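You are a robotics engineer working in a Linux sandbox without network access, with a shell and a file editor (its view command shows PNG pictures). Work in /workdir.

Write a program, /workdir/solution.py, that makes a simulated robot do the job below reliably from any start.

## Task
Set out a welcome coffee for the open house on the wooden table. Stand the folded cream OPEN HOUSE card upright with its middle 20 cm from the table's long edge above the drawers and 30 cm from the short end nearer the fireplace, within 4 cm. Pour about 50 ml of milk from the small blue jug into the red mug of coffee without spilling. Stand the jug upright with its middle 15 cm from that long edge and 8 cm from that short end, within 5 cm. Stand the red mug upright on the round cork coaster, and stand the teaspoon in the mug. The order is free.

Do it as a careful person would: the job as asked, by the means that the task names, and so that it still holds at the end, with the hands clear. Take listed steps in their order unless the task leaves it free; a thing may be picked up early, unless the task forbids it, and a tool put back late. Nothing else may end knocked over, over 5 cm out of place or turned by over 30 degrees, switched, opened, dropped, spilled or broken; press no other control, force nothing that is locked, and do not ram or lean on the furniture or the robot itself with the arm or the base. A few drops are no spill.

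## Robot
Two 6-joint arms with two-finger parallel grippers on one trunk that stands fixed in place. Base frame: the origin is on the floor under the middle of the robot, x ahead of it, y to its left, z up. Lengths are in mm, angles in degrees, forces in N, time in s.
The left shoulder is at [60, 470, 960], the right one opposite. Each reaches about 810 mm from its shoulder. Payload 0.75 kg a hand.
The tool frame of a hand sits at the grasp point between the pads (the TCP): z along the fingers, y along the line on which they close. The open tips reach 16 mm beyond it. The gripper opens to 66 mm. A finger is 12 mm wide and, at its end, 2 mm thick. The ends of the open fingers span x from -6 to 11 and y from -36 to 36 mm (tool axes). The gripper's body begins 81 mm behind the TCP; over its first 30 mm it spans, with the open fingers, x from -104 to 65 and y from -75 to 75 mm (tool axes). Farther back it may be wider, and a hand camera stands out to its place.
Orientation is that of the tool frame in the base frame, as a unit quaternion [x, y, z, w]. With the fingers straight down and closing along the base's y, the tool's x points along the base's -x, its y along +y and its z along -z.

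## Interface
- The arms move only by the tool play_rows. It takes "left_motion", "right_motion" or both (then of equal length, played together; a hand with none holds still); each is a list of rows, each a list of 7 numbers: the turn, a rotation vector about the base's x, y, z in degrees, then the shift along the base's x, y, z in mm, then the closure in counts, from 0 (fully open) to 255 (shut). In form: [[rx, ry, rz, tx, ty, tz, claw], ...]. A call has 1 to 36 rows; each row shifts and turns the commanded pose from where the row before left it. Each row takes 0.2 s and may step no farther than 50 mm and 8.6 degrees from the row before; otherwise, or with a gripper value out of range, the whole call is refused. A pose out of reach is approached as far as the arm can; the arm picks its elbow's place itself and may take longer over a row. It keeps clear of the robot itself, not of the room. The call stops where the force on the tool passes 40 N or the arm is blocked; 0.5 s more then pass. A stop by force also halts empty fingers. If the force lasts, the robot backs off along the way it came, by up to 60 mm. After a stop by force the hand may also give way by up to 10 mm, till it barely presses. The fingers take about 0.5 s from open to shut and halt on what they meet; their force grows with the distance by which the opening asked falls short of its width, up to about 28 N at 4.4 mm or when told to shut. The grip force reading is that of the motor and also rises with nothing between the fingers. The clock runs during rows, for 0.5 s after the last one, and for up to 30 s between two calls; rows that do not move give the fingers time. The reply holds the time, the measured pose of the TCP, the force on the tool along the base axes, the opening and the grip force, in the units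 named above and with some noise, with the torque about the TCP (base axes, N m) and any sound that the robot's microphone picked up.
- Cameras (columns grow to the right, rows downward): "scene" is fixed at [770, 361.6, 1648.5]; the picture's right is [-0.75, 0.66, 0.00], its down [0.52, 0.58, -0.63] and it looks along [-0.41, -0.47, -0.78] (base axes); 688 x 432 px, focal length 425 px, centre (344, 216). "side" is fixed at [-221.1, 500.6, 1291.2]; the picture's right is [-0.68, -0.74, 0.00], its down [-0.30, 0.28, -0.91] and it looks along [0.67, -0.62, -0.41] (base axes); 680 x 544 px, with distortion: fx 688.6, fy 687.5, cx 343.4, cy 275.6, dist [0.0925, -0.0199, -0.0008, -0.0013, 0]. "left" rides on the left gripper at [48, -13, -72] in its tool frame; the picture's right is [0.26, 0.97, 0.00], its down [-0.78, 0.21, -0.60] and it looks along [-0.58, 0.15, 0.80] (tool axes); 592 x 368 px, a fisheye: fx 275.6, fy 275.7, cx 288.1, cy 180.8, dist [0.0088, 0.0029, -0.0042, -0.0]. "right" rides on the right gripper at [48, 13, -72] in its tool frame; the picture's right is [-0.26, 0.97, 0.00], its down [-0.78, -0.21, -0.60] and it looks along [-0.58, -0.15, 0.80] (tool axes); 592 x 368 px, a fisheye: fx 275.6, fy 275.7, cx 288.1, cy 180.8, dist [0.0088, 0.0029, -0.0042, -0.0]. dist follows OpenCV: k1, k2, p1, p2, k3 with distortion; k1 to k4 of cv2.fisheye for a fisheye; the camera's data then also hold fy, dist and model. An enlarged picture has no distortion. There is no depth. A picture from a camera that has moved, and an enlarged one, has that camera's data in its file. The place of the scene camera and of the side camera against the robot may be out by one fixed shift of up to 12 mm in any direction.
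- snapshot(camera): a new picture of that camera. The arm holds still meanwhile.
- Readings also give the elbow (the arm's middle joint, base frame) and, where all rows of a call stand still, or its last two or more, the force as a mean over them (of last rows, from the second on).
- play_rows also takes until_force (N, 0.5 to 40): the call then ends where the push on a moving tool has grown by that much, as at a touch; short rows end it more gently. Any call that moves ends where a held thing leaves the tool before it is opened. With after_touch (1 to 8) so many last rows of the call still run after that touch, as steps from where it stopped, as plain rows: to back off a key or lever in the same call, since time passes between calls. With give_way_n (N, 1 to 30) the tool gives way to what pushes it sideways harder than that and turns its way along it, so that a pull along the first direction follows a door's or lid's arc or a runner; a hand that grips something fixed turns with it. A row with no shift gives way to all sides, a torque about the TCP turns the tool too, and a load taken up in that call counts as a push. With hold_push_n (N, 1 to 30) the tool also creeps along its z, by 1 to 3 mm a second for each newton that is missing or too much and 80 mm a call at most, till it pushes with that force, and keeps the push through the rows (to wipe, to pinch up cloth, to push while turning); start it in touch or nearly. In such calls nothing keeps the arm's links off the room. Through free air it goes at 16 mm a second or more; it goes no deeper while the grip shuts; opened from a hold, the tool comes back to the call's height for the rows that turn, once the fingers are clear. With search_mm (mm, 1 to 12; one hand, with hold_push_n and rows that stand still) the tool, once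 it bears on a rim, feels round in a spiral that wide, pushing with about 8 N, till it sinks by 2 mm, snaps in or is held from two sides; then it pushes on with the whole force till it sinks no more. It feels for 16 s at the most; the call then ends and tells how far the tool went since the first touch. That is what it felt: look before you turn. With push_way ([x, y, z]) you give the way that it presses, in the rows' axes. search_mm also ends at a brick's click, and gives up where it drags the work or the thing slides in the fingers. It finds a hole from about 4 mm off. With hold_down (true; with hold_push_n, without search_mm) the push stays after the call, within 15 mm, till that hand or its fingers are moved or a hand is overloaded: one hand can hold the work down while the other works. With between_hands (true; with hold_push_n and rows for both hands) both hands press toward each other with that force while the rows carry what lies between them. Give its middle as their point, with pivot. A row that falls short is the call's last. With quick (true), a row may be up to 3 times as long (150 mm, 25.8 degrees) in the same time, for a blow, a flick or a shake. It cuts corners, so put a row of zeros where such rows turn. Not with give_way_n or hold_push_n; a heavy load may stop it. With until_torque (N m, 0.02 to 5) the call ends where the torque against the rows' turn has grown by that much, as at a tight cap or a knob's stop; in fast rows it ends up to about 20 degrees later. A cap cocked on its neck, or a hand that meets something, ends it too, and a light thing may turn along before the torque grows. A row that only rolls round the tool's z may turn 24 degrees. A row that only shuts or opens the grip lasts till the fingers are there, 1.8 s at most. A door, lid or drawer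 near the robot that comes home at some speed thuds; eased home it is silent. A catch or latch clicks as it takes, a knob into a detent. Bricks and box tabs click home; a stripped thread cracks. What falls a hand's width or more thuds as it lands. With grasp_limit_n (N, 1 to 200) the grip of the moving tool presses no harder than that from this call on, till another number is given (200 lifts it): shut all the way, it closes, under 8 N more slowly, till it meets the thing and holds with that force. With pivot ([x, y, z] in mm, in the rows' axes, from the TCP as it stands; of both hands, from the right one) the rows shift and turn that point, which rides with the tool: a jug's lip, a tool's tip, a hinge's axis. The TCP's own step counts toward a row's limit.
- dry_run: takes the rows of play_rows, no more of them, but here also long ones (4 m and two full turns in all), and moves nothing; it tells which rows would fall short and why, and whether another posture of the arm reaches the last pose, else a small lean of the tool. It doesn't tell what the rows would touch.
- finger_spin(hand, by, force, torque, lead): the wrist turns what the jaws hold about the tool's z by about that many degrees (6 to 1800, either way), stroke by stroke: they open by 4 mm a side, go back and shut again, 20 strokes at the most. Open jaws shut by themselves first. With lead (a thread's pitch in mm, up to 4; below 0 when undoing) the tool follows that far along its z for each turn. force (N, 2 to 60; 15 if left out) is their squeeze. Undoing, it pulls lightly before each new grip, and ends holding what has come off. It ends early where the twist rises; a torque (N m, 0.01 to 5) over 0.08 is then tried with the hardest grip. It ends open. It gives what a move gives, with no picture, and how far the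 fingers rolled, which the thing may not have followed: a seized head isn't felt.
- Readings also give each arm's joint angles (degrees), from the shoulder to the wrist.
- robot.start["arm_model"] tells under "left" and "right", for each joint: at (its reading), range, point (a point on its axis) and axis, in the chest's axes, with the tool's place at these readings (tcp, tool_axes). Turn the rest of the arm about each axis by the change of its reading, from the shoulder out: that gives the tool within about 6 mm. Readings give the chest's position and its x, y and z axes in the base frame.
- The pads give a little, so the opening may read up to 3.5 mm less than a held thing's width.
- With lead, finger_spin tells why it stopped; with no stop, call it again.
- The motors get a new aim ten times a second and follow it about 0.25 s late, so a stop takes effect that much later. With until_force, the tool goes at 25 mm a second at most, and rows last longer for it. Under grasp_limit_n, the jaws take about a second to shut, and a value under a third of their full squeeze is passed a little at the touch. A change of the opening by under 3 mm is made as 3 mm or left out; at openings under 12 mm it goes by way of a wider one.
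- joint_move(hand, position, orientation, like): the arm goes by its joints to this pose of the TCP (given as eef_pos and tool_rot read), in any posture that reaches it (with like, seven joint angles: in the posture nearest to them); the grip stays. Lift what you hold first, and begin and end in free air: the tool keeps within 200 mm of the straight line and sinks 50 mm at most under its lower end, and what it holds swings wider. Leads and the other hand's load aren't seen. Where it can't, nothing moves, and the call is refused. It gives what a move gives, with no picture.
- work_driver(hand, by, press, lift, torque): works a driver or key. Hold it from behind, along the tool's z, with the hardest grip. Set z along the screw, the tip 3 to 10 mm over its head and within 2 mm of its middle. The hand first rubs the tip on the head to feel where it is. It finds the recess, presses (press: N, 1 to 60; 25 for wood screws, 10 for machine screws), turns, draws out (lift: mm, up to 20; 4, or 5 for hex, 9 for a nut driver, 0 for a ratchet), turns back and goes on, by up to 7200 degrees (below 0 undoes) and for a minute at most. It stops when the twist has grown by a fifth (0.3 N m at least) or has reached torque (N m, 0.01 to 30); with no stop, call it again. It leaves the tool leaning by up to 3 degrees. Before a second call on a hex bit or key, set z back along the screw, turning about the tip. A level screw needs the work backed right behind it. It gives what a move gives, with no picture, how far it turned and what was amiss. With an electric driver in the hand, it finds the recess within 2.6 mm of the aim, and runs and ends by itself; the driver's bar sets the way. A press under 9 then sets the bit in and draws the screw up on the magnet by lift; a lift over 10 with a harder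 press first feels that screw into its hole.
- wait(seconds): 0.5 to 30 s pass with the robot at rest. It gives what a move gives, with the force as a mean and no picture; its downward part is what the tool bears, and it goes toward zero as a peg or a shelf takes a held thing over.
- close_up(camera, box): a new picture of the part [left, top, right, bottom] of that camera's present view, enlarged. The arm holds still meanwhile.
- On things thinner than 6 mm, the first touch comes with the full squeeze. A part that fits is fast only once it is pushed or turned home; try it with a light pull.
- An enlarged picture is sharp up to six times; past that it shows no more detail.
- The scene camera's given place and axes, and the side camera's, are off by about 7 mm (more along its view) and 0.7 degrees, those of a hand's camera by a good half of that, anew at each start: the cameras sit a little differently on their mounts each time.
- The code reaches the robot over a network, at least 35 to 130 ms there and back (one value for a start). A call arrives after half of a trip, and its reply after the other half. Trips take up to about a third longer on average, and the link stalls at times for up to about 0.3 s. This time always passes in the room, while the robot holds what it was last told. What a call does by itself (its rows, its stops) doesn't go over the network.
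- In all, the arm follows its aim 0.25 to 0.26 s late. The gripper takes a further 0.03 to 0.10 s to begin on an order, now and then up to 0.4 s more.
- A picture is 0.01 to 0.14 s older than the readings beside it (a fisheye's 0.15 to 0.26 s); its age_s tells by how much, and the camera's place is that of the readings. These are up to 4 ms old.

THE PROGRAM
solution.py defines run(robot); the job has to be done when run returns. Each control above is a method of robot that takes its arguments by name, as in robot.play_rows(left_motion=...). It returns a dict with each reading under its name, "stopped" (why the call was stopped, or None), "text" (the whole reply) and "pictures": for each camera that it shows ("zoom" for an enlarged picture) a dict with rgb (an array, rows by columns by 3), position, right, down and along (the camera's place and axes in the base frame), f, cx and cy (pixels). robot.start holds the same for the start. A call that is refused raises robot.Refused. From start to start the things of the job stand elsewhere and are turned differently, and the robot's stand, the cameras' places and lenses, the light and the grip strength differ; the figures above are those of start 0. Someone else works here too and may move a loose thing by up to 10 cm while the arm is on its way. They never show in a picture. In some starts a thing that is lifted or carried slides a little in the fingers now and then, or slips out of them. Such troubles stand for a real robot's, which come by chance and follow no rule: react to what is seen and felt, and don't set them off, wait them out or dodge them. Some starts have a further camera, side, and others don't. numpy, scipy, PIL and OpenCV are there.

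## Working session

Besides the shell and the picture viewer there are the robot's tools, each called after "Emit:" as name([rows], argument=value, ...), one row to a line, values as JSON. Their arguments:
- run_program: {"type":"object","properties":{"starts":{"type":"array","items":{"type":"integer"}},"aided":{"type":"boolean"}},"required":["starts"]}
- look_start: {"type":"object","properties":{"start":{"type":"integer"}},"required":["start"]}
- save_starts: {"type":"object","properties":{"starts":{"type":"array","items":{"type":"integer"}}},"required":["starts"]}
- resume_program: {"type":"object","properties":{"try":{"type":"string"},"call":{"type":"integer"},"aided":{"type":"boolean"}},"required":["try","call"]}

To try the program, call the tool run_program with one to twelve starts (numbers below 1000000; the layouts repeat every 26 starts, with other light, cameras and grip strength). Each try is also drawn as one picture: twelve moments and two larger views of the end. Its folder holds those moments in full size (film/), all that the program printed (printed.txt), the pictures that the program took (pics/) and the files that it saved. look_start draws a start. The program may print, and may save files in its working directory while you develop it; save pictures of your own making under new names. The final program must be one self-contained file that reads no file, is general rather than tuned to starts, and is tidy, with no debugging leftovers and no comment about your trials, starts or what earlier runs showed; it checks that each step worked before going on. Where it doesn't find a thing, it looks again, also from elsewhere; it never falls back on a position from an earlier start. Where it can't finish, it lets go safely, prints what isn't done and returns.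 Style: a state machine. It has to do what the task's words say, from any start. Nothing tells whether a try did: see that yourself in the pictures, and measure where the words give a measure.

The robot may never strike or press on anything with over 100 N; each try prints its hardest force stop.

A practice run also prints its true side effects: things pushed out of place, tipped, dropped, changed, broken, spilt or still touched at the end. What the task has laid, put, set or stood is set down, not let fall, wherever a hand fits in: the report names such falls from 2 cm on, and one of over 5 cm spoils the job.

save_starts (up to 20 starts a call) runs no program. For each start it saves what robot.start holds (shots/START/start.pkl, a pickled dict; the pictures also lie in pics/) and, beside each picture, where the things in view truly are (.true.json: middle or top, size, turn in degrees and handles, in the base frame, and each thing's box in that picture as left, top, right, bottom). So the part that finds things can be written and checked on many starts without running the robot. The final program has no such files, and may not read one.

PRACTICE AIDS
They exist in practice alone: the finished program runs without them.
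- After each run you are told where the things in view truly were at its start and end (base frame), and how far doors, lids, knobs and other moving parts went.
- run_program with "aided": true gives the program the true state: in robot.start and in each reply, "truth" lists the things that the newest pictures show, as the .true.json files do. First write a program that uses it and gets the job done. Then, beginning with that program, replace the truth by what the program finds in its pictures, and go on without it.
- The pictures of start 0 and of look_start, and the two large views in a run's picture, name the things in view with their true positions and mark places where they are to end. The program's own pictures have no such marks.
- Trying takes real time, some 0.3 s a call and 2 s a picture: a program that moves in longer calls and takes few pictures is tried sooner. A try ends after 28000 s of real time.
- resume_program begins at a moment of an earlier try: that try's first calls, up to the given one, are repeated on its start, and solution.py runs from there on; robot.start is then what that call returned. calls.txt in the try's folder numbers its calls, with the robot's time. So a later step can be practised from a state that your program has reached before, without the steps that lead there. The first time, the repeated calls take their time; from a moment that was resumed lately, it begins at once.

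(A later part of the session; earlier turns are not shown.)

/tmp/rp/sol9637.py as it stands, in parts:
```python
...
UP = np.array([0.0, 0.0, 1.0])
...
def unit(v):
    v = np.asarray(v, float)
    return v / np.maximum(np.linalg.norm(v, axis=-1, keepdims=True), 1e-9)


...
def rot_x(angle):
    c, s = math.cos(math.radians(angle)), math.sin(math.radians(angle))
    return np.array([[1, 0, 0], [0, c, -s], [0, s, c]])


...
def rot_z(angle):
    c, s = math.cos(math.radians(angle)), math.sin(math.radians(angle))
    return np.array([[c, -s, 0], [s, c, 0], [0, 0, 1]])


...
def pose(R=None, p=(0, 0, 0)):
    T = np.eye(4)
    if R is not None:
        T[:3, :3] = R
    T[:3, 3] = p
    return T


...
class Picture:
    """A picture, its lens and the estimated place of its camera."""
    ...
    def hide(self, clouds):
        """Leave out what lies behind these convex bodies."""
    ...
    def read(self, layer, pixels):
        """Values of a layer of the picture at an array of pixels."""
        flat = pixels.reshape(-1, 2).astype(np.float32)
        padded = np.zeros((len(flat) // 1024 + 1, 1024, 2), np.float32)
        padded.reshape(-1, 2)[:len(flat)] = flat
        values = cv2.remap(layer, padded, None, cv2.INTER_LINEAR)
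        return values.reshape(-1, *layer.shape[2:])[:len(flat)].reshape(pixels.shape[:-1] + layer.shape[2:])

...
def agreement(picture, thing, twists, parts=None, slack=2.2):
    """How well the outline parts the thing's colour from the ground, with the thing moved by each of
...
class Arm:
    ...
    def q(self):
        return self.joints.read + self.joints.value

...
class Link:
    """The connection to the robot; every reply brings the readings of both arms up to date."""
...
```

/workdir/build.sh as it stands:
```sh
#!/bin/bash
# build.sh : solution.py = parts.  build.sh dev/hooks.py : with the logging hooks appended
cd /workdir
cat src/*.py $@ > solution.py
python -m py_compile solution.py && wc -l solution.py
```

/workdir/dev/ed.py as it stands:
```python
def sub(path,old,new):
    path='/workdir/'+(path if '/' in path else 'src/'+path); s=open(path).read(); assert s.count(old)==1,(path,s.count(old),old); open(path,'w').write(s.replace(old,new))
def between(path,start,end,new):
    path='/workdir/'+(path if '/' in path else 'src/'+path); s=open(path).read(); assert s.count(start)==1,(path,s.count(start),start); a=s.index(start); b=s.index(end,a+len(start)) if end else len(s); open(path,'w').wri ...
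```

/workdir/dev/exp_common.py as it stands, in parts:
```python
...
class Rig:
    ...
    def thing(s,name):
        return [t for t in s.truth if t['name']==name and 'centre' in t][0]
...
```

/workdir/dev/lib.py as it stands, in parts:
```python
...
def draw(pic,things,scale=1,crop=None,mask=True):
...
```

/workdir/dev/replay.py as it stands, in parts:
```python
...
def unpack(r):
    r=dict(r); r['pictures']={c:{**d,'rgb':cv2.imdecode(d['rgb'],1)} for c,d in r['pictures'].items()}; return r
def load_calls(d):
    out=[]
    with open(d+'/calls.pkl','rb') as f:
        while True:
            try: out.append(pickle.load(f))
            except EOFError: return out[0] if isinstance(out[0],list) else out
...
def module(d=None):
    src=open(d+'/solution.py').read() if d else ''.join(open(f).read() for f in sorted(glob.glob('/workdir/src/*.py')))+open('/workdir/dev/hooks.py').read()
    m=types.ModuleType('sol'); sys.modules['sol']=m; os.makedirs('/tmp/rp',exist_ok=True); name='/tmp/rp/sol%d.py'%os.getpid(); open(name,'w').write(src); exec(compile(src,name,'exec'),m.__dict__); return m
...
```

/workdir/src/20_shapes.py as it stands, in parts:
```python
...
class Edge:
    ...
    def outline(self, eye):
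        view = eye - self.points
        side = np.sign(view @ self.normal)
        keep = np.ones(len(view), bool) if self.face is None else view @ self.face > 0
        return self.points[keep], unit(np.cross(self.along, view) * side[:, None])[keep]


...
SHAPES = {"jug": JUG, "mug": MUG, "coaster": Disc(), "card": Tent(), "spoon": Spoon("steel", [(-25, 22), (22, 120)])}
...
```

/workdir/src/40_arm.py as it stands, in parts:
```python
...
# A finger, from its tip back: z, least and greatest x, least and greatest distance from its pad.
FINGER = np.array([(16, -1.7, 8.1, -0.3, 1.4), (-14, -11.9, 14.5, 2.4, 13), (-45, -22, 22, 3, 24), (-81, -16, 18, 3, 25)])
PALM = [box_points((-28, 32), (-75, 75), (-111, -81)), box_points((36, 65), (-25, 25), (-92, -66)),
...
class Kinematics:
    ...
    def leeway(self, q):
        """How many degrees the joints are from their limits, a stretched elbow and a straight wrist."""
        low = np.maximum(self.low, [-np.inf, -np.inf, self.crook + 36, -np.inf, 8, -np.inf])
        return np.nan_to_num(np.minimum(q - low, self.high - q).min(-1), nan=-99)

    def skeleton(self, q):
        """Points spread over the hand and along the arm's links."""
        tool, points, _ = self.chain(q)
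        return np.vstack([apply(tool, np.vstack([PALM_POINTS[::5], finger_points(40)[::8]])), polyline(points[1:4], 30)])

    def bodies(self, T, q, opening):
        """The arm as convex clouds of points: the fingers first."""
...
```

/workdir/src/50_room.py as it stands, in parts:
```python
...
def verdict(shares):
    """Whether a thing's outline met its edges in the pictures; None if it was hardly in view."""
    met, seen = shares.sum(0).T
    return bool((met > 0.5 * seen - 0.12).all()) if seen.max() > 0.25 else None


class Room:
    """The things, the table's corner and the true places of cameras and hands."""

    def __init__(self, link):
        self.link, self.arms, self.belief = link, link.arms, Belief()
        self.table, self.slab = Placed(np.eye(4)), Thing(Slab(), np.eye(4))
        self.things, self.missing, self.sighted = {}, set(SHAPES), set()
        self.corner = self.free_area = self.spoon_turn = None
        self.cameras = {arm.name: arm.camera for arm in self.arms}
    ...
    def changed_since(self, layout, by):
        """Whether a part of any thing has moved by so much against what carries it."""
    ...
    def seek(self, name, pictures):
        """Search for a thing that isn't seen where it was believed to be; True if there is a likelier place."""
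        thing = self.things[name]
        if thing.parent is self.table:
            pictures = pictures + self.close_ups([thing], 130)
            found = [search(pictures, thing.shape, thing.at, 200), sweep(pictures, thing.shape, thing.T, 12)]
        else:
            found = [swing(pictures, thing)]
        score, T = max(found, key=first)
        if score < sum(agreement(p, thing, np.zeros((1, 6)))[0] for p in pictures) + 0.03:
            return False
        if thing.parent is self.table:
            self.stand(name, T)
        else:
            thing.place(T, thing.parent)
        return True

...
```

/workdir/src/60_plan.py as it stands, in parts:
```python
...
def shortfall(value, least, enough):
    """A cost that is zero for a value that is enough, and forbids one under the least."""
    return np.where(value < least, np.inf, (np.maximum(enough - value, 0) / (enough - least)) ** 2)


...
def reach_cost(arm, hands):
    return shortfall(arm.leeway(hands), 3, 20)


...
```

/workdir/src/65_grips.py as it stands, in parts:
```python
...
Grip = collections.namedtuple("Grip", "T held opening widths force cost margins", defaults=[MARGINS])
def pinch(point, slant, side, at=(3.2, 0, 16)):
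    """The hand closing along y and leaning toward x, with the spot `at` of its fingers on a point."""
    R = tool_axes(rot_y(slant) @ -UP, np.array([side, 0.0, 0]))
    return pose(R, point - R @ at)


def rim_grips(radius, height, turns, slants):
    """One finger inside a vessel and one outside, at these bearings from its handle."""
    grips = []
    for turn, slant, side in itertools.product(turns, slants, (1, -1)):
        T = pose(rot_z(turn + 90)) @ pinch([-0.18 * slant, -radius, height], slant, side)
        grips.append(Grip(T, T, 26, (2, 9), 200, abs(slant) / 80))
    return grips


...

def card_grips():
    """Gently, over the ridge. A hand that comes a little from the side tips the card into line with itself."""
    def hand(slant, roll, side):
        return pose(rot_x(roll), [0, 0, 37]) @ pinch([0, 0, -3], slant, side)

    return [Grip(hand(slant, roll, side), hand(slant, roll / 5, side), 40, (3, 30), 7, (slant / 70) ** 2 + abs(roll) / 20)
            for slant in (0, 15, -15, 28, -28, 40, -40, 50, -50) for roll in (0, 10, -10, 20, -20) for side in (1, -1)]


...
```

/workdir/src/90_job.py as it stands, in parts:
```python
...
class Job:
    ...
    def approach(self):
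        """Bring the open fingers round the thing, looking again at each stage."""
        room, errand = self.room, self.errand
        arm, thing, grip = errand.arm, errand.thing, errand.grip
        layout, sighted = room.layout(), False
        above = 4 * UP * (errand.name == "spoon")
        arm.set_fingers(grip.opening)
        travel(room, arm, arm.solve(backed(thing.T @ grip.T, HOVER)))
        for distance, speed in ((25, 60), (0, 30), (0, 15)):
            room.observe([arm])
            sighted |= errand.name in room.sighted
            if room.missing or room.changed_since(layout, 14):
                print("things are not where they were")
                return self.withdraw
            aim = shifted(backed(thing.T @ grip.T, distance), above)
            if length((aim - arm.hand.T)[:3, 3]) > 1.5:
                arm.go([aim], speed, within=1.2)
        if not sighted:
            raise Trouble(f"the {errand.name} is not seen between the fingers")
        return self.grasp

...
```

View /workdir/m1.png

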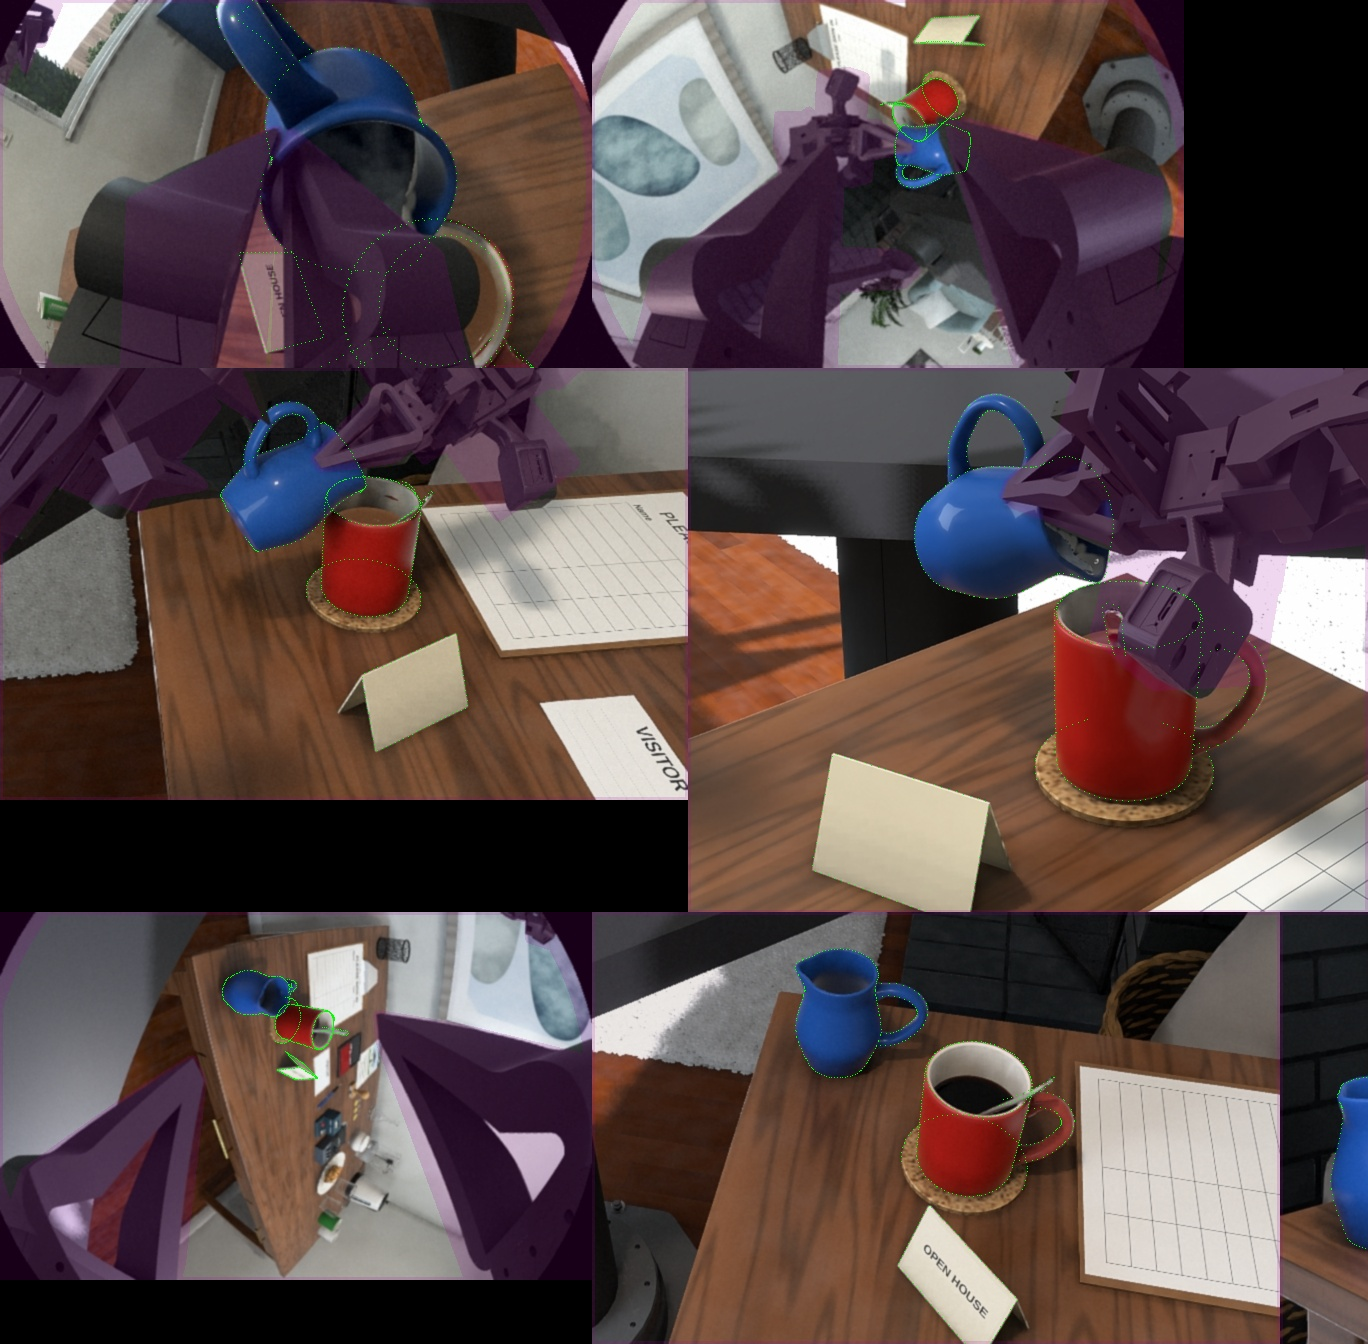

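```bash
cd /workdir && export OMP_NUM_THREADS=1 && cat > /tmp/e5.py <<'EOF'
import sys; sys.path.insert(0,'/workdir/dev')
from ed import *
sub('40_arm.py','(-45, -22, 22, 3, 24), (-81, -16, 18, 3, 25)])','(-40, -22, 22, 3, 35), (-81, -16, 20, 3, 38)])')
between('40_arm.py','''        """How many degrees the joints are from''','''    def skeleton''','''        """How many degrees the joints are from their limits and a straight wrist. A stretched elbow counts too,
        as its friction then reads like a blow."""
        low = np.maximum(self.low, [-np.inf, -np.inf, -np.inf, -np.inf, 8, -np.inf])
        elbow = np.interp(q[..., 2] - self.crook, (0, 10, 39, 180), (-10, 0, 3, 144))
        return np.nan_to_num(np.minimum(np.minimum(q - low, self.high - q).min(-1), elbow), nan=-99)

''')
sub('60_plan.py','''    return shortfall(arm.leeway(hands), 3, 20)''','''    """Plans made before a grasp keep some leeway for the thing to shift in the fingers."""
    return shortfall(arm.leeway(hands), 1.5 if arm.load else 3, 20)''')
sub('20_shapes.py','else view @ self.face > 0\n','else unit(view) @ unit(self.face) > 0.12\n')
between('50_room.py','''    met, seen = shares.sum(0).T''','''class Room''','''    met, seen = np.moveaxis(shares, -1, 0)
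    overall, clear_view = met.sum(0) > 0.5 * seen.sum(0) - 0.12, (met > np.maximum(0.6, 0.75 * seen)).any(0)
    return bool((overall | clear_view).all()) if seen.sum(0).max() > 0.25 else None


''')
sub('50_room.py','''        if score < sum(agreement(p, thing, np.zeros((1, 6)))[0] for p in pictures) + 0.03:
''','''        half_hidden = thing.parent is self.table and any(arm.load for arm in self.arms)
        if score < sum(agreement(p, thing, np.zeros((1, 6)))[0] for p in pictures) + (0.2 if half_hidden else 0.03):
''')
sub('90_job.py','''            if room.missing or room.changed_since(layout, 14):''','''            if room.missing & watched or room.changed_since(layout, 14):''')
sub('90_job.py','''        above = 4 * UP * (errand.name == "spoon")
''','''        watched = set(SHAPES) if self.tries[errand.name] < 4 else {errand.name}
        above = 4 * UP * (errand.name == "spoon")
''')
between('65_grips.py','def rim_grips(','def card_grips','''def rim_grips(radius, height, turns, slants, sag):
    """One finger inside a vessel and one outside, at these bearings from its handle. Once it is lifted,
    the vessel's far side sinks by the angle `sag`."""
    grips = []
    for turn, slant, side in itertools.product(turns, slants, (1, -1)):
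        tips, hand = pose(rot_z(turn + 90)) @ pose(None, [0, -radius, height]), pinch([-0.18 * slant, 0, 0], slant, side)
        grips.append(Grip(tips @ hand, tips @ pose(rot_x(sag)) @ hand, 26, (2, 9), 200, abs(slant) / 80))
    return grips


def mug_grips(level):
    return rim_grips(37, max(74, level + 7), range(50, 311, 20), (0, 15, -15, 30, -30), 1.6)


def jug_grips():
    return rim_grips(28.3, 74, (40, -40), (0, 10, -10, 20, -20), -2.8)


''')
EOF
python /tmp/e5.py; cd dev; cat > f1.py <<'EOF'
from lib import *
from replay import load_calls, unpack
ims=[]
for run,ns in (('022_start218',(22,76,40,55)),('022_start52',(487,))):
    calls=load_calls('/workdir/runs/'+run)
    class F: start=unpack(calls[0][2])
    link=Link(F); log=open('/workdir/runs/%s/log.txt'%run).read().split('\n')
    for n in ns:
        k=max(k for k in range(n+1) if calls[k][0]=='snapshot' and calls[k][1]['camera'] in('left','right')); r=unpack(calls[k][2]); name=calls[k][1]['camera']; arm=link.arms[name=='right']
        l=[x for x in log if 'mount '+name in x][-1]; arm.camera.value=np.array(l.split('[')[2].split(']')[0].split(),float)
        w=[c[2][name+'_width'] for c in calls[:k+1] if name+'_width' in c[2]][-1]
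        p=Picture(r['pictures'][name],arm.camera); p.hide(arm.kinematics.bodies(arm.hand.T,arm.q,w)[:2]); ims.append((255*(draw(p,[])/255)**0.6).astype(np.uint8))
cv2.imwrite('/workdir/m1.png',np.vstack([np.hstack(ims[:2]),np.hstack(ims[3:5])]))
EOF
python f1.py
```

```text
(no output)
```

View /workdir/m1.png

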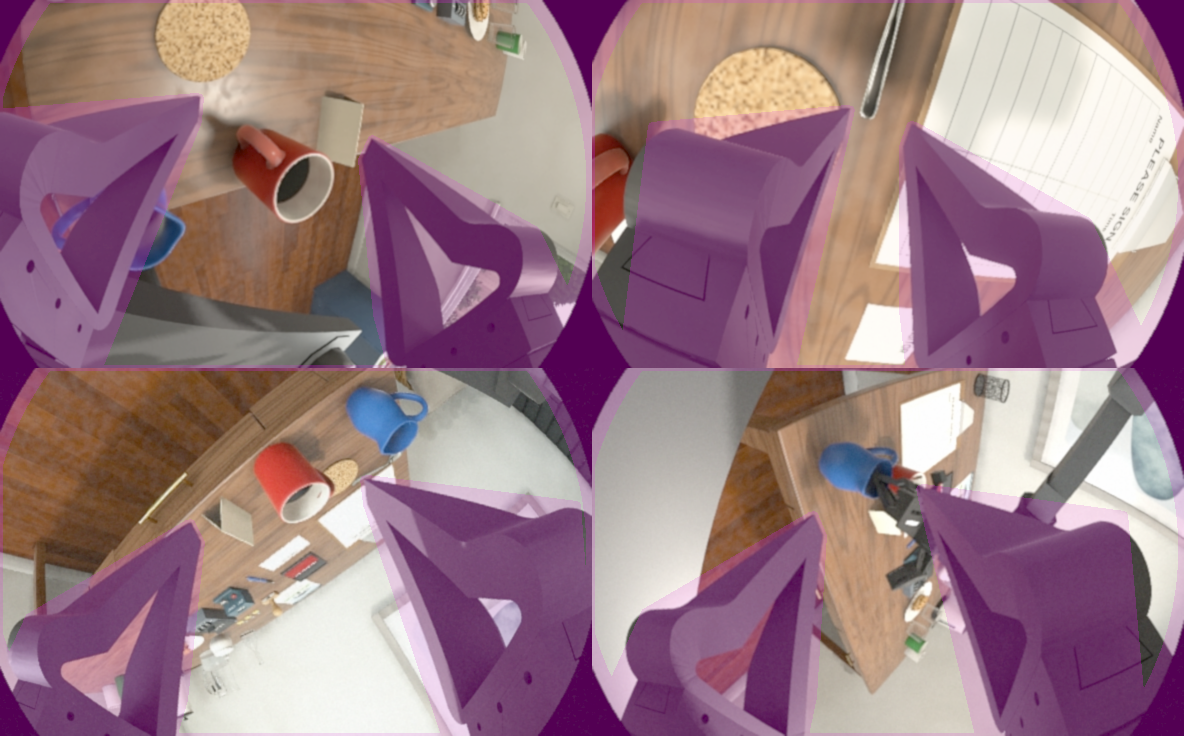

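```bash
cd /workdir && export OMP_NUM_THREADS=1 && python - <<'EOF'
import sys; sys.path.insert(0,'/workdir/dev')
from ed import *
between('40_arm.py','FINGER = np.array(','PALM = [','''FINGER = np.array([(16, -1.7, 8.1, -0.3, 1.4), (-14, -11.9, 14.5, 2.4, 13), (-42, -22, 22, 3, 35), (-58, -20, 24, 3, 42),
                   (-81, -16, 20, 3, 42)])
''')
EOF
cd dev; python -c "import lib"; (python p3.py "range(0,26,2)" > /tmp/p3a.txt 2>&1 &); python p3.py "range(1,26,2)" > /tmp/p3b.txt 2>&1; sleep 120; sort -n /tmp/p3a.txt /tmp/p3b.txt | cut -c1-220
```

```text
 0 | spo l 1.8 b130 | mug l 1.7 h20 ASIDE | car r 2.9 h19 lean34/16 ASIDE off161 | car l 2.2 h19 lean41/8 off11 | mug l 1.0 h23 | jug l 3.4 h22 side240 off0 t71
 1 | spo l 0.8 b-30 | mug l 0.0 h23 | car l 2.3 h20 lean50/0 off0 | jug l 1.0 h23 side240 off0 t19
 2 | spo l 0.7 b-10 | mug l 1.5 h20 ASIDE | car l 1.3 h18 lean34/16 off0 | mug l 0.3 h23 | jug l 1.4 h22 side250 off0 t18
 3 | spo l 0.8 b30 | car l 0.8 h20 lean40/0 off0 | mug l 0.1 h23 | jug l 0.8 h23 side240 off0 t3
 4 | spo l 0.8 b-30 | car r 1.7 h20 lean40/0 off22 | mug l 0.0 h23 | jug l 1.3 h22 side230 off0 t5
 5 | spo l 0.8 b30 | mug l 0.1 h23 | car r 0.8 h20 lean28/0 ASIDE off149 | car l 2.8 h34 lean18/8 off0 | jug l 1.5 h22 side260 off0 t49
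 6 | spo l 0.7 b10 | car l 0.4 h20 lean40/0 off0 | mug l 0.1 h23 | jug l 1.3 h22 side220 off0 t4
 7 | spo r 0.7 b20 | car r 0.0 h20 lean0/0 off0 | mug r 0.0 h23 | jug r 1.2 h23 side130 off0 t6
 8 | spo l 1.2 b-100 | mug l 0.4 h20 ASIDE | car l 1.1 h20 lean41/8 off0 | mug l 0.1 h23 | jug l 1.2 h22 side240 off0 t15
 9 | spo l 0.8 b30 | car l 0.9 h20 lean40/0 off0 | mug l 0.3 h23 | jug l 1.3 h22 side240 off0 t4
10 | spo l 1.0 b-60 | mug l 0.7 h20 ASIDE | car r 0.6 h20 lean28/0 ASIDE off149 | car l 2.1 h19 lean18/8 off0 | mug l 0.1 h23 | jug l 1.0 h23 side240 off0 t56
11 | spo r 0.7 b30 | car r 0.0 h20 lean0/0 off0 | mug r 0.0 h23 | jug r 1.4 h23 side130 off0 t3
12 | spo l 0.8 b30 | car l 2.4 h20 lean30/8 off0 | mug l 0.4 h23 | jug l 1.3 h22 side240 off0 t13
13 | spo l 0.7 b10 | car l 1.4 h19 lean41/8 off0 | mug l 0.1 h23 | jug l 1.1 h23 side240 off0 t4
14 | spo l 1.0 b50 | mug l 0.7 h23 | car r 2.0 h20 lean41/8 ASIDE off145 | car l 2.0 h20 lean15/0 off0 | jug l 1.6 h22 side240 off0 t46
15 | spo l 0.5 b-0 | car l 1.2 h20 lean34/16 off0 | mug l 0.0 h23 | jug l 1.4 h22 side240 off0 t4
16 | spo l 1.2 b-100 | mug l 0.1 h23 | mug l 0.4 h20 ASIDE | car r 2.4 h20 lean51/8 ASIDE off110 | car l 0.2 h20 lean28/0 off0 | mug l 0.1 h23 | jug l 0.8 h23 side240 off0 t43
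17 | spo l 0.7 b10 | mug l 0.1 h23 | car r 0.6 h20 lean28/0 ASIDE off149 | car l 2.5 h19 lean18/8 off11 | jug l 1.3 h22 side240 off0 t39
18 | spo l 0.7 b-0 | car l 2.6 h20 lean44/16 off0 | mug l 0.1 h23 | jug l 1.0 h23 side240 off0 t11
19 | spo l 0.7 b-0 | car r 2.4 h20 lean51/8 ASIDE off149 | car l 0.5 h20 lean40/0 off0 | mug l 0.0 h23 | jug l 1.5 h22 side240 off0 t22
20 | spo l 0.7 b0 | car l 0.9 h20 lean28/0 off0 | mug l 0.1 h23 | jug l 0.7 h23 side240 off0 t3
21 | spo l 0.6 b-0 | car l 1.2 h20 lean51/8 off0 | mug l 0.3 h23 | jug l 1.4 h22 side260 off0 t4
23 | spo l 0.5 b0 | car l 0.6 h20 lean50/0 off0 | mug l 0.2 h23 | jug l 1.1 h23 side240 off0 t4
25 | spo l 1.1 b90 | mug l 0.5 h20 ASIDE | car l 0.9 h19 lean18/8 off0 | mug l 0.2 h23 | jug l 1.4 h22 side240 off0 t17
```

```bash
cd /workdir && sleep 30; tail -2 /tmp/p3a.txt | cut -c1-200; ./build.sh dev/hooks.py
```

```text
22 | spo l 0.7 b-20 | mug l 0.3 h20 ASIDE | car l 1.7 h20 lean44/16 off0 | mug l 0.0 h23 | jug l 1.3 h22 side230 off0 t19
24 | spo l 1.1 b90 | mug l 1.2 h20 ASIDE | car l 1.2 h20 lean30/8 off0 | mug l 0.5 h23 | jug l 1.4 h22 side240 off0 t16
2441 solution.py
```

Emit:
run_program(starts=[52,218,213,222,225,227], aided=true)

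```text
start 52: the program ran to its end; ended at 1046 s after 728 calls; force stops 0; side effects: none; picture: runs/023_start52/film.png
truly, at the start (base frame, mm): open house sign middle [566.0, -91.0, 788.0], turned 117.0 degrees; milk jug middle [381.0, 126.0, 810.0], turned 45.0 degrees; mug middle [454.0, 41.0, 807.0], turned 135.0 degrees; coaster top [523.0, 127.0, 766.0], turned 45.0 degrees; teaspoon middle [502.0, 233.0, 767.0], turned 135.0 degrees; coffee mug top [467.0, 28.0, 767.0], turned 135.0 degrees; coaster middle [523.0, 127.0, 763.0], turned 45.0 degrees
truly, at the end (base frame, mm): open house sign middle [617.0, 45.0, 788.0], turned 121.0 degrees; milk jug middle [420.0, 156.0, 810.0], turned -119.0 degrees; mug middle [540.0, 131.0, 813.0], turned 16.0 degrees; coaster top [523.0, 127.0, 766.0], turned 45.0 degrees; teaspoon middle [515.0, 130.0, 830.0], turned -33.0 degrees; coffee mug top [523.0, 126.0, 773.0], turned 16.0 degrees
truly, parts that move: clipboard clip turns from -6 (shut) to 28 (open) degrees: -4.5 at the start, -4.5 to -4.5 on the way, -4.5 at the end; ink pad lid turns from 0 (shut) to 178 (open) degrees: 178 at the start, 178 to 178 on the way, 178 at the end; red zero key slides from 0 (shut) to 6 (open) mm: -0 at the start, -0 to -0 on the way, -0 at the end; count key slides from 0 (shut) to 6 (open) mm: -0 at the start, -0 to -0 on the way, -0 at the end; tens wheel turns from -10 (shut) to 334 (open) degrees: -0 at the start, -0 to -0 on the way, -0 at the end; ones wheel turns from -10 (shut) to 334 (open) degrees: -0 at the start, -0 to -0 on the way, -0 at the end; left number wheel turns from 0 (shut) to 360 (open) degrees: 0 at the start, 0 to 0 on the way, 0 at the end; left table drawer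 slides from 0 (shut) to 330 (open) mm: 0 at the start, 0 to 0 on the way, 0 at the end
lift: the right arm was stopped: stopped in row 5 (right hand): the held thing left the tool; the commanded pose is now the measured one
things are not where they were
The coffee is set out (48 ml of milk)

start 218: the program ran to its end; ended at 820 s after 647 calls; force stops 0; side effects: none; picture: runs/023_start218/film.png
truly, at the start (base frame, mm): open house sign middle [496.0, -23.0, 788.0], turned 44.0 degrees; milk jug middle [269.0, 182.0, 810.0], turned 132.0 degrees; mug middle [395.0, 64.0, 807.0], turned 83.0 degrees; coaster top [453.0, 198.0, 766.0], turned 45.0 degrees; teaspoon middle [431.0, 304.0, 767.0], turned 135.0 degrees; coffee mug top [392.0, 46.0, 767.0], turned 83.0 degrees; coaster middle [453.0, 198.0, 763.0], turned 45.0 degrees
truly, at the end (base frame, mm): open house sign middle [546.0, 117.0, 788.0], turned 106.0 degrees; milk jug middle [350.0, 229.0, 810.0], turned -120.0 degrees; mug middle [458.0, 214.0, 813.0], turned 76.0 degrees; coaster top [453.0, 198.0, 766.0], turned 45.0 degrees; teaspoon middle [463.0, 197.0, 830.0], turned -176.0 degrees; coffee mug top [454.0, 197.0, 773.0], turned 76.0 degrees
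truly, parts that move: left table drawer slides from 0 (shut) to 330 (open) mm: 0 at the start, 0 to 0 on the way, 0 at the end; clipboard clip turns from -6 (shut) to 28 (open) degrees: -4.5 at the start, -4.5 to -4.5 on the way, -4.5 at the end; red zero key slides from 0 (shut) to 6 (open) mm: -0 at the start, -0 to -0 on the way, -0 at the end; count key slides from 0 (shut) to 6 (open) mm: -0 at the start, -0 to -0 on the way, -0 at the end; tens wheel turns from -10 (shut) to 334 (open) degrees: -0 at the start, -0 to -0 on the way, -0 at the end; ones wheel turns from -10 (shut) to 334 (open) degrees: -0 at the start, -0 to -0 on the way, -0 at the end; ink pad lid turns from 0 (shut) to 178 (open) degrees: 178 at the start, 178 to 178 on the way, 178 at the end
The coffee is set out (52 ml of milk)

start 213: the program ran to its end; ended at 804 s after 642 calls; force stops 0; side effects: none; picture: runs/023_start213/film.png
truly, at the start (base frame, mm): open house sign middle [533.0, -60.0, 788.0], turned 23.0 degrees; milk jug middle [310.0, 197.0, 810.0], turned 45.0 degrees; mug middle [392.0, 75.0, 807.0], turned -48.0 degrees; coaster top [453.0, 198.0, 766.0], turned 45.0 degrees; teaspoon middle [431.0, 304.0, 767.0], turned 135.0 degrees; coffee mug top [380.0, 88.0, 767.0], turned -48.0 degrees; coaster middle [453.0, 198.0, 763.0], turned 45.0 degrees
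truly, at the end (base frame, mm): open house sign middle [542.0, 121.0, 788.0], turned 90.0 degrees; milk jug middle [348.0, 231.0, 810.0], turned -120.0 degrees; mug middle [470.0, 205.0, 813.0], turned 30.0 degrees; coaster top [453.0, 198.0, 766.0], turned 45.0 degrees; teaspoon middle [468.0, 197.0, 832.0], turned -176.0 degrees; coffee mug top [455.0, 196.0, 773.0], turned 30.0 degrees; sign-in sheet middle [603.0, 377.0, 763.0], its own corners [[428.0, 355.0, 763.0], [581.0, 202.0, 764.0], [779.0, 399.0, 764.0], [626.0, 552.0, 764.0]], 100% lying open
truly, parts that move: clipboard clip turns from -6 (shut) to 28 (open) degrees: -4.5 at the start, -4.5 to -4.5 on the way, -4.5 at the end; left table drawer slides from 0 (shut) to 330 (open) mm: 0 at the start, 0 to 0 on the way, 0 at the end; ink pad lid turns from 0 (shut) to 178 (open) degrees: 178 at the start, 178 to 178 on the way, 178 at the end; red zero key slides from 0 (shut) to 6 (open) mm: -0 at the start, -0 to -0 on the way, -0 at the end; count key slides from 0 (shut) to 6 (open) mm: -0 at the start, -0 to -0 on the way, -0 at the end; tens wheel turns from -10 (shut) to 334 (open) degrees: -0 at the start, -0 to -0 on the way, -0 at the end; ones wheel turns from -10 (shut) to 334 (open) degrees: -0 at the start, -0 to -0 on the way, -0 at the end; left number wheel turns from 0 (shut) to 360 (open) degrees: 0 at the start, 0 to 0 on the way, 0 at the end
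The coffee is set out (51 ml of milk)

start 222: the program ran to its end; ended at 952 s after 669 calls; force stops 0; side effects: none; picture: runs/023_start222/film.png
truly, at the start (base frame, mm): open house sign middle [569.0, -88.0, 788.0], turned -25.0 degrees; milk jug middle [266.0, 226.0, 810.0], turned 44.0 degrees; mug middle [475.0, 4.0, 807.0], turned -125.0 degrees; coaster top [453.0, 198.0, 766.0], turned 45.0 degrees; teaspoon middle [431.0, 304.0, 767.0], turned 135.0 degrees; coffee mug top [485.0, 18.0, 767.0], turned -125.0 degrees; coaster middle [453.0, 198.0, 763.0], turned 45.0 degrees; sign-in sheet middle [603.0, 377.0, 763.0], its own corners [[428.0, 355.0, 763.0], [581.0, 202.0, 764.0], [778.0, 399.0, 764.0], [626.0, 552.0, 764.0]], 100% lying open; clipboard middle [615.0, 389.0, 769.0], turned 45.0 degrees
truly, at the end (base frame, mm): open house sign middle [545.0, 116.0, 788.0], turned 29.0 degrees; milk jug middle [347.0, 232.0, 810.0], turned -135.0 degrees; mug middle [472.0, 197.0, 813.0], turned -1.0 degrees; coaster top [453.0, 198.0, 766.0], turned 45.0 degrees; teaspoon middle [463.0, 207.0, 832.0], turned -137.0 degrees; coffee mug top [454.0, 197.0, 773.0], turned -1.0 degrees
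truly, parts that move: clipboard clip turns from -6 (shut) to 28 (open) degrees: -4.5 at the start, -4.5 to -4.5 on the way, -4.5 at the end; ink pad lid turns from 0 (shut) to 178 (open) degrees: 178 at the start, 178 to 178 on the way, 178 at the end; left table drawer slides from 0 (shut) to 330 (open) mm: 0 at the start, 0 to 0 on the way, 0 at the end; red zero key slides from 0 (shut) to 6 (open) mm: -0 at the start, -0 to -0 on the way, -0 at the end; count key slides from 0 (shut) to 6 (open) mm: -0 at the start, -0 to -0 on the way, -0 at the end; left number wheel turns from 0 (shut) to 360 (open) degrees: 0 at the start, 0 to 0 on the way, 0 at the end; middle number wheel turns from 0 (shut) to 360 (open) degrees: 0 at the start, 0 to 0 on the way, 0 at the end; key box lid turns from 0 (shut) to 110 (open) degrees: -0 at the start, -0 to -0 on the way, -0 at the end
things are not where they were
lift: the left arm was stopped: stopped in row 8 (left hand): the held thing left the tool; the commanded pose is now the measured one
The coffee is set out (53 ml of milk)

start 225: the program ran to its end; ended at 923 s after 778 calls; force stops 0; side effects: none; picture: runs/023_start225/film.png
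truly, at the start (base frame, mm): open house sign middle [487.0, -23.0, 788.0], turned -145.0 degrees; milk jug middle [302.0, 200.0, 810.0], turned 45.0 degrees; mug middle [376.0, 88.0, 807.0], turned -30.0 degrees; coaster top [453.0, 198.0, 766.0], turned 45.0 degrees; teaspoon middle [431.0, 304.0, 767.0], turned 135.0 degrees; coffee mug top [361.0, 98.0, 767.0], turned -30.0 degrees; coaster middle [453.0, 198.0, 763.0], turned 45.0 degrees
truly, at the end (base frame, mm): open house sign middle [549.0, 116.0, 788.0], turned -59.0 degrees; milk jug middle [353.0, 231.0, 810.0], turned -120.0 degrees; mug middle [466.0, 191.0, 813.0], turned 1.0 degrees; coaster top [448.0, 192.0, 766.0], turned 46.0 degrees; teaspoon middle [460.0, 193.0, 831.0], turned -165.0 degrees; coffee mug top [448.0, 190.0, 773.0], turned 1.0 degrees; sign-in sheet middle [603.0, 377.0, 763.0], its own corners [[428.0, 355.0, 763.0], [581.0, 202.0, 764.0], [778.0, 399.0, 764.0], [626.0, 552.0, 764.0]], 100% lying open
truly, parts that move: clipboard clip turns from -6 (shut) to 28 (open) degrees: -4.5 at the start, -4.7 to -4.5 on the way, -4.7 at the end; left table drawer slides from 0 (shut) to 330 (open) mm: 0 at the start, 0 to 0 on the way, 0 at the end; red zero key slides from 0 (shut) to 6 (open) mm: -0 at the start, -0 to -0 on the way, -0 at the end; ink pad lid turns from 0 (shut) to 178 (open) degrees: 178 at the start, 178 to 178 on the way, 178 at the end; count key slides from 0 (shut) to 6 (open) mm: -0 at the start, -0 to -0 on the way, -0 at the end; left number wheel turns from 0 (shut) to 360 (open) degrees: 0 at the start, 0 to 0 on the way, 0 at the end; middle number wheel turns from 0 (shut) to 360 (open) degrees: 0 at the start, 0 to 0 on the way, 0 at the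 end; tens wheel turns from -10 (shut) to 334 (open) degrees: -0 at the start, -0 to -0 on the way, -0 at the end
carry: the left arm was stopped: stopped in row 7 (left hand): the held thing left the tool; the commanded pose is now the measured one
carry: the left arm was stopped: stopped in row 7 (left hand): the held thing left the tool; the commanded pose is now the measured one
The coffee is set out (51 ml of milk)

start 227: the program ran to its end; ended at 753 s after 573 calls; force stops 0; side effects: none; picture: runs/023_start227/film.png
truly, at the start (base frame, mm): open house sign middle [600.0, -28.0, 788.0], turned -173.0 degrees; milk jug middle [256.0, 206.0, 810.0], turned 37.0 degrees; mug middle [326.0, 123.0, 807.0], turned 53.0 degrees; coaster top [453.0, 198.0, 766.0], turned 45.0 degrees; teaspoon middle [431.0, 304.0, 767.0], turned 135.0 degrees; coffee mug top [315.0, 109.0, 767.0], turned 53.0 degrees; coaster middle [453.0, 198.0, 763.0], turned 45.0 degrees
truly, at the end (base frame, mm): open house sign middle [544.0, 120.0, 788.0], turned -180.0 degrees; milk jug middle [351.0, 231.0, 810.0], turned -105.0 degrees; mug middle [462.0, 213.0, 813.0], turned 60.0 degrees; coaster top [453.0, 198.0, 766.0], turned 45.0 degrees; teaspoon middle [456.0, 207.0, 831.0], turned -121.0 degrees; coffee mug top [453.0, 198.0, 773.0], turned 60.0 degrees
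truly, parts that move: clipboard clip turns from -6 (shut) to 28 (open) degrees: -4.5 at the start, -4.5 to -4.5 on the way, -4.5 at the end; left table drawer slides from 0 (shut) to 330 (open) mm: 0 at the start, 0 to 0 on the way, 0 at the end; ink pad lid turns from 0 (shut) to 178 (open) degrees: 178 at the start, 178 to 178 on the way, 178 at the end; red zero key slides from 0 (shut) to 6 (open) mm: -0 at the start, -0 to -0 on the way, -0 at the end; count key slides from 0 (shut) to 6 (open) mm: -0 at the start, -0 to -0 on the way, -0 at the end; key box lid turns from 0 (shut) to 110 (open) degrees: -0 at the start, -0 to -0 on the way, -0 at the end; tens wheel turns from -10 (shut) to 334 (open) degrees: -0 at the start, -0 to -0 on the way, -0 at the end; ones wheel turns from -10 (shut) to 334 (open) degrees: -0 at the start, -0 to -0 on the way, -0 at the end
The coffee is set out (51 ml of milk)
```

```bash
cd /workdir; ls runs/023_start225 | grep -v '^v' ; for r in 52 222 225; do echo "--- $r"; grep -E "errand|TROUBLE|END|seek|search" runs/023_start$r/log.txt | sed 's/  */ /g' | cut -c1-130; done
```

```text
calls.pkl
calls.txt
film
film.png
log.txt
pics
printed.txt
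solution.py
--- 52
[ 76 165] errand spoon left aim hand lean 0 at [89.9 0. 16. ] leeway 12 move 26 0 s
[148 287] errand mug left aside_aim hand lean 15 at [ 27.3 -25.4 88.6] leeway 17 move 437 14 s
[221 393] errand card right aside_aim hand lean 34 at [-4.7 4.3 48.9] leeway 10 move 63 27 s
[253 460] TROUBLE the right arm was stopped: stopped in row 5 (right hand): the held thing left the tool; the commanded pose is no
[263 475] errand card right aside_aim hand lean 34 at [-10.3 3.3 46. ] leeway 6 move 63 33 s
[334 580] errand card left aim hand lean 41 at [ 7.8 -2. 48.1] leeway 12 move 82 21 s
[342 608] seek card True -0.03 -> 0.83 [ -0. 0. -3.3 68. -52. -0.1]
[352 621] errand card left aim hand lean 53 at [10.2 3.3 46.1] leeway 11 move 8 24 s
[422 718] errand mug left aim hand lean 15 at [25. 27.3 90.3] leeway 21 move 0 4 s
[499 811] errand jug left aim hand lean 10 at [ 19. -21.4 89.2] leeway 22 move 24 3 s
[728 1046] END poured 48.1 card[199.9 300.4] coaster[191. 177.1] jug[155.3 79.1] mug[190.4 177.7] spoon[191.2 182.3]
--- 222
[ 74 148] errand spoon left aim hand lean 10 at [99.1 0. 16.1] leeway 29 move 10 0 s
[142 268] errand mug left aim hand lean 30 at [-36.4 6.6 89.5] leeway 24 move 0 20 s
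[212 370] errand card right aside_aim hand lean 41 at [12.7 1.3 44.1] leeway 11 move 90 17 s
[221 399] seek card True 0.02 -> 1.06 [ -0.1 0. 0.1 48. -88. -0. ]
[232 417] errand card right aside_aim hand lean 41 at [12.7 1.3 44.1] leeway 17 move 90 18 s
[303 525] errand card left aim hand lean 18 at [ 7.2 -2. 48.4] leeway 22 move 12 7 s
[334 574] TROUBLE the left arm was stopped: stopped in row 8 (left hand): the held thing left the tool; the commanded pose is now 
[345 592] errand card left aim hand lean 50 at [10.2 0. 46.7] leeway 22 move 14 9 s
[418 680] errand jug left aim hand lean 10 at [20.3 19.9 90.3] leeway 30 move 23 2 s
[669 952] END poured 53.0 card[199.7 301.5] coaster[193. 178.8] jug[160.1 81. ] mug[192.7 180.5] spoon[188.1 180.3]
--- 225
[ 70 127] errand spoon left aim hand lean 20 at [101.9 0. 15.6] leeway 22 move 2 0 s
[105 202] TROUBLE the left arm was stopped: stopped in row 7 (left hand): the held thing left the tool; the commanded pose is now 
[115 212] errand spoon left aside_aim hand lean 20 at [75.9 0. 15.6] leeway 24 move 432 26 s
[186 304] seek spoon False 2.10 -> 2.10 [0. 0. 0. 0. 0. 0.]
[189 314] errand spoon left aim hand lean 20 at [101.9 0. 15.6] leeway 23 move 2 0 s
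[243 372] errand mug left aside_aim hand lean 0 at [-9.6 35.9 90. ] leeway 42 move 47 15 s
[310 452] errand card right aside_aim hand lean 28 at [-4.7 0. 49.6] leeway 25 move 87 3 s
[371 518] errand card left aim hand lean 15 at [ 7.2 0. 48.6] leeway 16 move 8 1 s
[409 559] TROUBLE the left arm was stopped: stopped in row 7 (left hand): the held thing left the tool; the commanded pose is now 
[418 565] seek card True -0.01 -> 1.63 [ 0. 0. 0.8 -20. -24. 0. ]
[423 573] errand card left aim hand lean 28 at [ 4.7 0. 49.6] leeway 27 move 8 0 s
[492 640] errand mug left aim hand lean 0 at [ 3.2 -37. 90. ] leeway 39 move 0 1 s
[557 702] errand jug left aim hand lean 0 at [ 23.7 -15.7 90. ] leeway 32 move 24 3 s
[778 923] END poured 51.2 card[200. 301.7] coaster[180.9 177.3] jug[157.9 78.2] mug[180.4 178.8] spoon[176.6 176.2]
```

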